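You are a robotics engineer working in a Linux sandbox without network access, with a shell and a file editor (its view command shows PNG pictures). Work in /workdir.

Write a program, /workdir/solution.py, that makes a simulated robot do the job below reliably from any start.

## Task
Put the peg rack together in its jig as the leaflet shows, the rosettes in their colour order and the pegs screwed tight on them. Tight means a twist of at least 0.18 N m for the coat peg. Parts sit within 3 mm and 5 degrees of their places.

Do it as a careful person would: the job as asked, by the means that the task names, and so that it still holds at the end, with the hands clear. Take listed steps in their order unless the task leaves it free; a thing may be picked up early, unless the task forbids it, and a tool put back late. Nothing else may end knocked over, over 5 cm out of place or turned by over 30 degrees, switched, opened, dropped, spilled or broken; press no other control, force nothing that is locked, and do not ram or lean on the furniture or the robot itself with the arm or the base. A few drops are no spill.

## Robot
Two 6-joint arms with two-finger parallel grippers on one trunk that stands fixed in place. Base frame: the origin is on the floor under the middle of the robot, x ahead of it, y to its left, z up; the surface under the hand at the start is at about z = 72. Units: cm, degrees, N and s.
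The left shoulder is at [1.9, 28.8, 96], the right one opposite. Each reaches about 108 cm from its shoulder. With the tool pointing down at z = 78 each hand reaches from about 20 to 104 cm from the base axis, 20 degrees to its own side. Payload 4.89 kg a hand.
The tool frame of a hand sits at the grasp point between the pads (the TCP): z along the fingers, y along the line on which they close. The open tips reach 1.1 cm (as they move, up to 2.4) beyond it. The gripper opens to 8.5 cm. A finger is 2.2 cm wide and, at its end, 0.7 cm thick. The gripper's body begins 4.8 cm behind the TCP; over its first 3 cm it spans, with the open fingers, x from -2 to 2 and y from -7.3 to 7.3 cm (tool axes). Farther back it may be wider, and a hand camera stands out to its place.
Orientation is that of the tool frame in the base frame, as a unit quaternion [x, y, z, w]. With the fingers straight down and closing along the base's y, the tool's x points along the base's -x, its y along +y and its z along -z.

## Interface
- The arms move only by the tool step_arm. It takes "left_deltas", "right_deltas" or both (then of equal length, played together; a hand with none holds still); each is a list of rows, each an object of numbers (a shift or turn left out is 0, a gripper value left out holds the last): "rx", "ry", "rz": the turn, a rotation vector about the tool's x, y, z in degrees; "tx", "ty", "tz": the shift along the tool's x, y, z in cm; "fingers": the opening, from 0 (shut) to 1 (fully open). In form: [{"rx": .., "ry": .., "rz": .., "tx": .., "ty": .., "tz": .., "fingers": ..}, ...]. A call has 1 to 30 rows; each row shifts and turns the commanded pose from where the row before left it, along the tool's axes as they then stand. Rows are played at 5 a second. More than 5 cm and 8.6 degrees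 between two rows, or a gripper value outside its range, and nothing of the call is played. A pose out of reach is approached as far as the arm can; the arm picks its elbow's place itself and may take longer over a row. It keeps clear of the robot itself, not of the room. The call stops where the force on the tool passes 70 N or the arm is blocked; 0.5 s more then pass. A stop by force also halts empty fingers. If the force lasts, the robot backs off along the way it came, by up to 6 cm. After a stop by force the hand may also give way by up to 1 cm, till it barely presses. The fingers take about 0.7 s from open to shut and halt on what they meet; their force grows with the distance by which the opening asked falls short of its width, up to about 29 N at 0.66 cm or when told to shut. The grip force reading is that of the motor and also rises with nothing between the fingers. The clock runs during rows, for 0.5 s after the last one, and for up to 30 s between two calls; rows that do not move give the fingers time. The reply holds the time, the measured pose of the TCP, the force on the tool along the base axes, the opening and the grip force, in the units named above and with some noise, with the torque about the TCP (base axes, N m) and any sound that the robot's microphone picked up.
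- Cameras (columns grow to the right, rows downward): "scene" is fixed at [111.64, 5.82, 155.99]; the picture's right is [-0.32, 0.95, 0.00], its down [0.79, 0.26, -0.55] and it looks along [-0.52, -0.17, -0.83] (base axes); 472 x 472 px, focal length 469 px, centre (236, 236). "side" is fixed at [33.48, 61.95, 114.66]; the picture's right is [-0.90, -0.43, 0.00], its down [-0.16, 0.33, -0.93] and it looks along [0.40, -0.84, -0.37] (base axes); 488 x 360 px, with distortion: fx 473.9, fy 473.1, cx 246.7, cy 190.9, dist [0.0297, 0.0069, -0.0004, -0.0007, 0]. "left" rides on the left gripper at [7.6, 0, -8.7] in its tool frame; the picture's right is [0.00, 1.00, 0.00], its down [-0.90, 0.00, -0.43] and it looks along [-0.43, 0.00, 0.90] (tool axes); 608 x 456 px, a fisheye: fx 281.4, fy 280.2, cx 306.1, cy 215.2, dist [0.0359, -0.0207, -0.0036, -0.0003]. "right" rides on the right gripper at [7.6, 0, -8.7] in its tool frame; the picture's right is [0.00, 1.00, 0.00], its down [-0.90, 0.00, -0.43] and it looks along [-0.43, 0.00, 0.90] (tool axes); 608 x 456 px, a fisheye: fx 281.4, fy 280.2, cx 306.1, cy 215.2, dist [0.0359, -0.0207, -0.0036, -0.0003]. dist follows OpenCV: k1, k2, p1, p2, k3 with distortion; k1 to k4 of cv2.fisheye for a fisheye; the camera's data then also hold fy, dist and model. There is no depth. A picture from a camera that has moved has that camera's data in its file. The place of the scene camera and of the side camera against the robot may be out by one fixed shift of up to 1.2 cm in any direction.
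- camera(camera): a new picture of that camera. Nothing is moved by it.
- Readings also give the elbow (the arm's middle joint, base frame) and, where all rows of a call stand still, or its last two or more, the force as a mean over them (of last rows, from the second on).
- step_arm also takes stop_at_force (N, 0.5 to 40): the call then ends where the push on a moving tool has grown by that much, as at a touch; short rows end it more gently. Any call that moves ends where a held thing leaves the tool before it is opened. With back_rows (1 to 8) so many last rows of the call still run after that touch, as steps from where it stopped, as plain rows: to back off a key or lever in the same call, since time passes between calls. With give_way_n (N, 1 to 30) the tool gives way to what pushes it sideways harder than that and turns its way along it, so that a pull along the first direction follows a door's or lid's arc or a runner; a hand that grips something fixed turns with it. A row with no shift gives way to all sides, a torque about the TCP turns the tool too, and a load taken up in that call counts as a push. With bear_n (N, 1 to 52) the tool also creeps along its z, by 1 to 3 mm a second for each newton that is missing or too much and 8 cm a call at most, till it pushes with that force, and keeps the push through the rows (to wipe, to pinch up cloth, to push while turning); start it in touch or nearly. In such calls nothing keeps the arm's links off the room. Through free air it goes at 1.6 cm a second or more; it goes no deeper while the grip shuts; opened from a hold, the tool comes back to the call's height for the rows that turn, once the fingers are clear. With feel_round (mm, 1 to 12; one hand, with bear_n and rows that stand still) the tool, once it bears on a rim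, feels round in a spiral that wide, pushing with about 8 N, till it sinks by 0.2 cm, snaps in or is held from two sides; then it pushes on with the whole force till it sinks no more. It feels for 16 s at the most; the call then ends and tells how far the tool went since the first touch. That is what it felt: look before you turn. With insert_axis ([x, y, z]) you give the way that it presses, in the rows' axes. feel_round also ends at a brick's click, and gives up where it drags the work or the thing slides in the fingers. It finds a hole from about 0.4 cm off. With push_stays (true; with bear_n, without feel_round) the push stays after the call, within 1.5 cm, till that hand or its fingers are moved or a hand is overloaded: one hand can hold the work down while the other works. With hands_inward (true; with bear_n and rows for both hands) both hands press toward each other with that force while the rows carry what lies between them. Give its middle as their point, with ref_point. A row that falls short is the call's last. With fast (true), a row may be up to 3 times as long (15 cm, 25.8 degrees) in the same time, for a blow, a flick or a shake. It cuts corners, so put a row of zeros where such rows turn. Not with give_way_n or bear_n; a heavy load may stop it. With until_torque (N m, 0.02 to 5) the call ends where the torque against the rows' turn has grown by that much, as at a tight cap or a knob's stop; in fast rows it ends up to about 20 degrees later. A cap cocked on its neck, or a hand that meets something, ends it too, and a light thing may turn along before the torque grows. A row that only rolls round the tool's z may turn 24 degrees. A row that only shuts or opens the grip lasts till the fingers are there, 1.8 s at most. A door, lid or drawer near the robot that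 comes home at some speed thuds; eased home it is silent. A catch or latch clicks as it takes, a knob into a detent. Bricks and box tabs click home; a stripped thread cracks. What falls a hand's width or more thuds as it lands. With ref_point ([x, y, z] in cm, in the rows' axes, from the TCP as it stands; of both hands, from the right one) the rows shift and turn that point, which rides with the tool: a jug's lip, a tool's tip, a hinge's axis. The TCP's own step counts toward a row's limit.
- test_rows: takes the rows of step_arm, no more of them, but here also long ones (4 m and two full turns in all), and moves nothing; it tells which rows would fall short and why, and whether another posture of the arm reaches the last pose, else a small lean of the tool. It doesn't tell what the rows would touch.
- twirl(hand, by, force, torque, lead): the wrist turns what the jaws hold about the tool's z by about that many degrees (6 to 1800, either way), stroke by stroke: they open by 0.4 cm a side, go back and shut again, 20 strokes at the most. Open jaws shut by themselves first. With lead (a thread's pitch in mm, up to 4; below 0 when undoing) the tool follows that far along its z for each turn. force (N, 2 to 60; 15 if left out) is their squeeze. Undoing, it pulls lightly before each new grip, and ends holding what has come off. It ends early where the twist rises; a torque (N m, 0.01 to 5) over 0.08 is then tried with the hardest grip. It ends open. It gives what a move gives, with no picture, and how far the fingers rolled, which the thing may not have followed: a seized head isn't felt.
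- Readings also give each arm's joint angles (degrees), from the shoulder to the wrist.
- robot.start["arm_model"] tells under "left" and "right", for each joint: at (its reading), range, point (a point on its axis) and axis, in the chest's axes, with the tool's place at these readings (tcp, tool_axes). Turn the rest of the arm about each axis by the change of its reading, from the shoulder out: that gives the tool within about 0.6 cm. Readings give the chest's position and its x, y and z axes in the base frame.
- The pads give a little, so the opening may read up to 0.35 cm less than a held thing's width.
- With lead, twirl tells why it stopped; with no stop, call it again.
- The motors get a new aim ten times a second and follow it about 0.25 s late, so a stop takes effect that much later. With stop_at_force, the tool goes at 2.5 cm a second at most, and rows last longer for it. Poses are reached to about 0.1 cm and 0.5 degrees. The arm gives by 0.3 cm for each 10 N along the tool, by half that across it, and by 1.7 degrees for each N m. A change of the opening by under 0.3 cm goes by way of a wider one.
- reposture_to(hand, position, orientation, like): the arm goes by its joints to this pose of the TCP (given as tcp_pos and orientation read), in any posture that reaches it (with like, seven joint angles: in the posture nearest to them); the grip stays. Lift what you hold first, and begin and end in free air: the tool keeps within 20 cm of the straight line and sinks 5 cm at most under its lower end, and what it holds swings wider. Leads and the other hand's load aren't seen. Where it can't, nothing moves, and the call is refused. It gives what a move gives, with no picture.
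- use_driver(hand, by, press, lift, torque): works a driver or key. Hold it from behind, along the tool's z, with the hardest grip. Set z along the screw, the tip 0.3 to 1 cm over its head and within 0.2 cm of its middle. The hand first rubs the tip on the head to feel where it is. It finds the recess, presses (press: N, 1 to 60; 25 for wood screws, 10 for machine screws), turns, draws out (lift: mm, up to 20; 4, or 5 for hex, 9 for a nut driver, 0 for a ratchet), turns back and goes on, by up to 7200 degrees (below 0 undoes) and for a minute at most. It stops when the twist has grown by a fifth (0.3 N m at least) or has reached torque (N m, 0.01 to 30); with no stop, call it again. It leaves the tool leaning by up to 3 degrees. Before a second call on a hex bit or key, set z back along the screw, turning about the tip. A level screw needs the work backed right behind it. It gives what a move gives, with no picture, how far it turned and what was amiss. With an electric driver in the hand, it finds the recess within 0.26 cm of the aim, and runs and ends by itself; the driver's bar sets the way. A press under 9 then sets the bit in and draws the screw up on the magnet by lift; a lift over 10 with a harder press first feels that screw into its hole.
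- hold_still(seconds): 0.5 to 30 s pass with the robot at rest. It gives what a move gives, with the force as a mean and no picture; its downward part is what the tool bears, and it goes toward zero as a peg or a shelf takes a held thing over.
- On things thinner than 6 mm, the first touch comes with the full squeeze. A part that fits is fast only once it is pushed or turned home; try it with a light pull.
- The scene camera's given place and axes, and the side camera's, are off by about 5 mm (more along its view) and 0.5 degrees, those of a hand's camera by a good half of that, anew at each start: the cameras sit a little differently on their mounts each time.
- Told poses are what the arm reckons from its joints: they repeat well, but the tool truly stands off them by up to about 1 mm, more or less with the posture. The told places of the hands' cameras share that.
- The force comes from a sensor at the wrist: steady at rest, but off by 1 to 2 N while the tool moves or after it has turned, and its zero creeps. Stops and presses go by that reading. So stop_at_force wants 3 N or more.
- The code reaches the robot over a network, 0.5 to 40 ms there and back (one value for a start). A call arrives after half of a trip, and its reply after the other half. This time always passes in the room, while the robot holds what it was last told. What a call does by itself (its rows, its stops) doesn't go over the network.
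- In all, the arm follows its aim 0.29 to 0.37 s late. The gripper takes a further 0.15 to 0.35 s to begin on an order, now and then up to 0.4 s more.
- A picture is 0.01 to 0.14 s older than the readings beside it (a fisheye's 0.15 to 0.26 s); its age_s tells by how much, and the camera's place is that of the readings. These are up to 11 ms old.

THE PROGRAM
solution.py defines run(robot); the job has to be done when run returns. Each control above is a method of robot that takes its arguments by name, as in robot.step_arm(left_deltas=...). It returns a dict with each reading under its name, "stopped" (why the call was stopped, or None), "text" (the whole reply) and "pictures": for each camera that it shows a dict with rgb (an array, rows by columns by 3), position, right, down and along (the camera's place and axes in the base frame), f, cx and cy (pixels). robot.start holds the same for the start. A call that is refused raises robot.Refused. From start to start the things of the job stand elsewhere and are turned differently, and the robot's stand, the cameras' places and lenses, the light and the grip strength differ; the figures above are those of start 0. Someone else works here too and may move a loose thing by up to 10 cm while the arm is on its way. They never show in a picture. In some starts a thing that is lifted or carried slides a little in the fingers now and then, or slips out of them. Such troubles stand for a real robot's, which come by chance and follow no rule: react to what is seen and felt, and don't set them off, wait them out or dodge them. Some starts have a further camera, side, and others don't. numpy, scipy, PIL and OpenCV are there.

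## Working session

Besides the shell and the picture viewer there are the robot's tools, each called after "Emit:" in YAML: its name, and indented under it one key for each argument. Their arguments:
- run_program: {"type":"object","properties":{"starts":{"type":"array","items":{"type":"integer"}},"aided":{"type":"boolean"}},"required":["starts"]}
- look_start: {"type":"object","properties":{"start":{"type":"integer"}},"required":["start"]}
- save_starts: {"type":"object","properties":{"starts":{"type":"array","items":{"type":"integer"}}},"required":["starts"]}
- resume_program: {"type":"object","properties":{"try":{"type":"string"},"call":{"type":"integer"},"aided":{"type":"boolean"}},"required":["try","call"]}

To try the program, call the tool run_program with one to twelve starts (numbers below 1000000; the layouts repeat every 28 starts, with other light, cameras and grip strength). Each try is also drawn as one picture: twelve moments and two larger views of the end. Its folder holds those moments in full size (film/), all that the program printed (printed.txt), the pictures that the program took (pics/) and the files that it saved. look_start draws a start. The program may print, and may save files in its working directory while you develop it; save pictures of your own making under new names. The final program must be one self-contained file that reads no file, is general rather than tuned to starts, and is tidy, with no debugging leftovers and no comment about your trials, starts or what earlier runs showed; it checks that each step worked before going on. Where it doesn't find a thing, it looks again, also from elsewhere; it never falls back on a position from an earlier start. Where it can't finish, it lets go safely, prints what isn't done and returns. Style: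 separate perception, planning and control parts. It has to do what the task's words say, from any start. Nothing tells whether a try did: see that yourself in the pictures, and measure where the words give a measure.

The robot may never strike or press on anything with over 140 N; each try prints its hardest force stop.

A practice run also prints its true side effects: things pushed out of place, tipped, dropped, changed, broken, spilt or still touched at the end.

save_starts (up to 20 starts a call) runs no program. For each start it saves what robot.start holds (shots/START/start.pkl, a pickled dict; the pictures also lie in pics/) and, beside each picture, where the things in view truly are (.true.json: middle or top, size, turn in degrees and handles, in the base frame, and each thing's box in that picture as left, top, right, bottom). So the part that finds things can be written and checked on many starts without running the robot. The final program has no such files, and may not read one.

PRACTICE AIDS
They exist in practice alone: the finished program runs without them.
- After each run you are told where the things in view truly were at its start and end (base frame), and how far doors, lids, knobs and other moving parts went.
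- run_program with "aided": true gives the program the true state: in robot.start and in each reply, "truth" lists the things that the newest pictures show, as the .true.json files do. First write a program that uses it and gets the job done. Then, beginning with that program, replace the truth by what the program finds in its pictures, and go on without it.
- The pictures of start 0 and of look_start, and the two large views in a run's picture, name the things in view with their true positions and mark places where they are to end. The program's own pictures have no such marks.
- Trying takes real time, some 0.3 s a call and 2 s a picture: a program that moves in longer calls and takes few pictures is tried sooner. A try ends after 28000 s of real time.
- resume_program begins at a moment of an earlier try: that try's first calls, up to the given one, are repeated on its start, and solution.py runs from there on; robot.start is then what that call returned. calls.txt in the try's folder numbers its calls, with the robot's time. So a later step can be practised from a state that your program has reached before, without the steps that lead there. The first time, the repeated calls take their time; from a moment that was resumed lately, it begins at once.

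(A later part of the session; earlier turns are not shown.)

View /workdir/tmp/s1086.png

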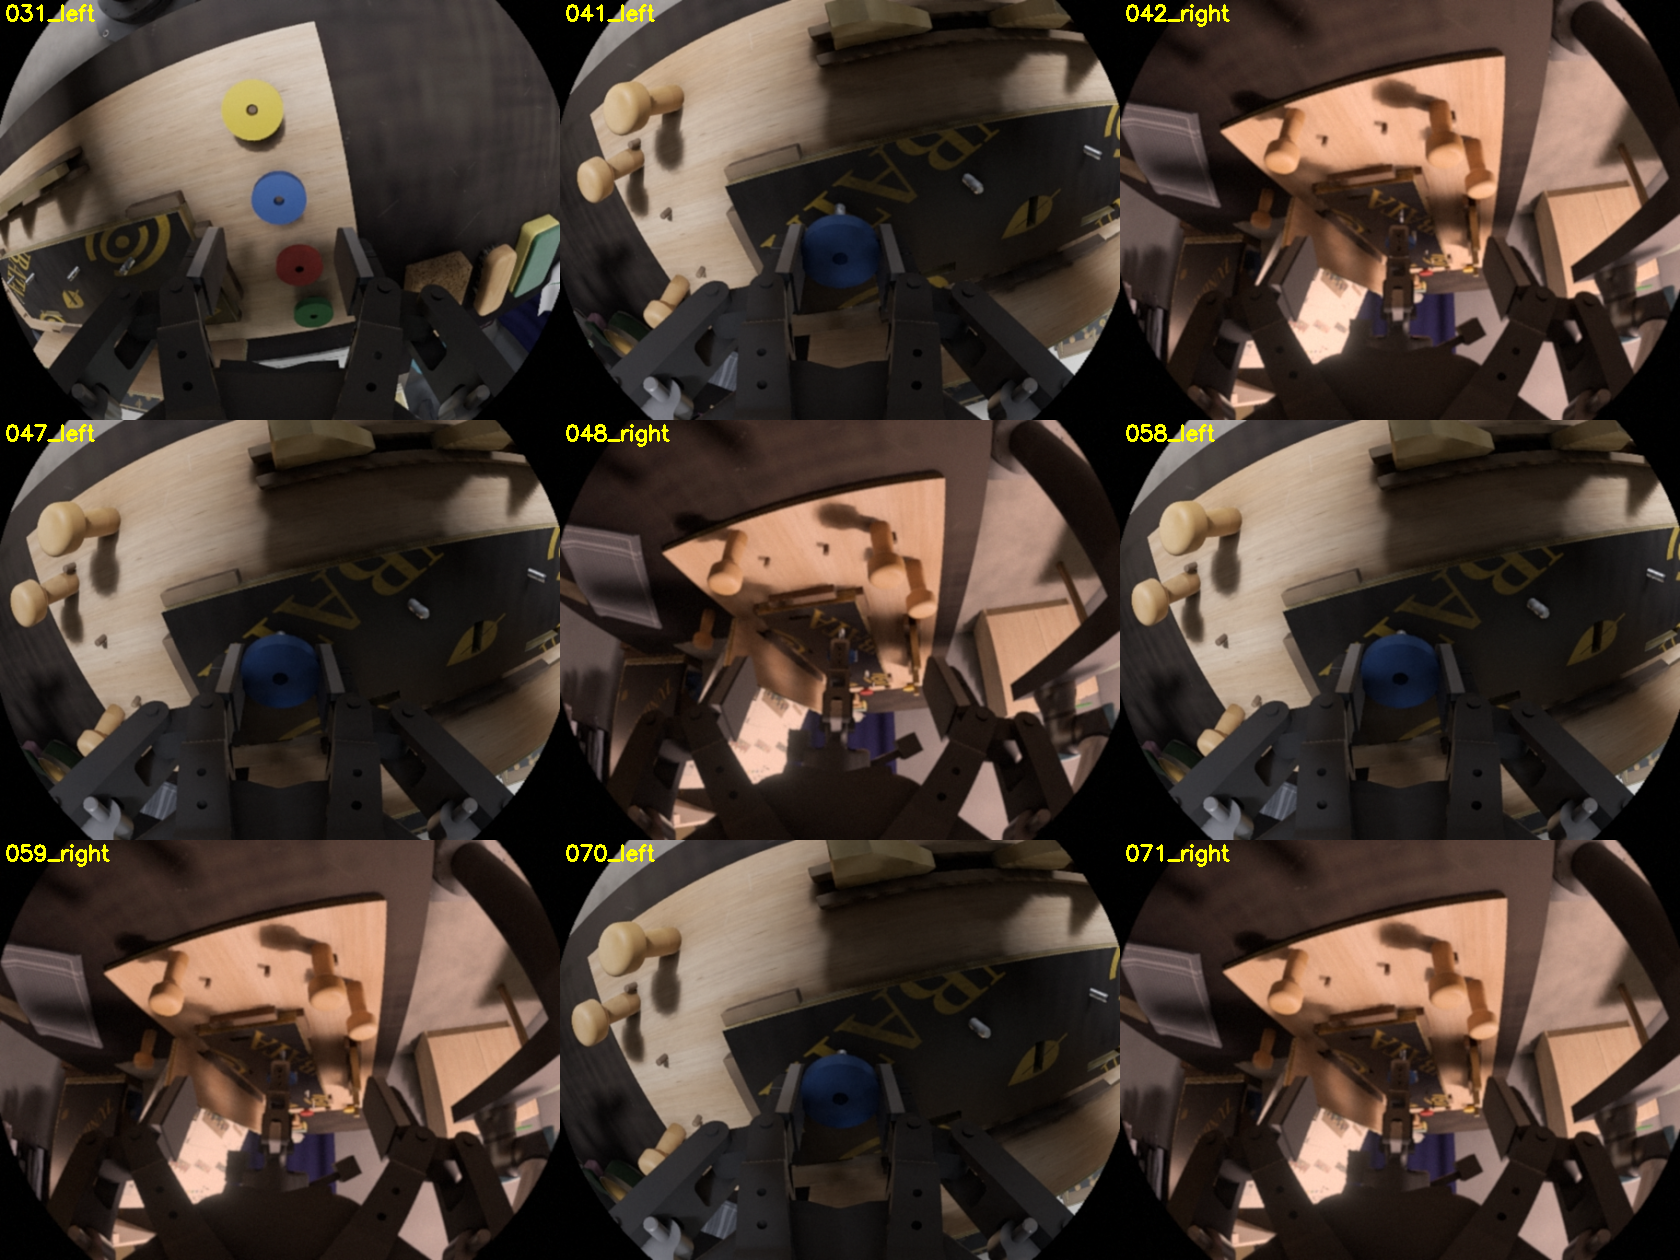

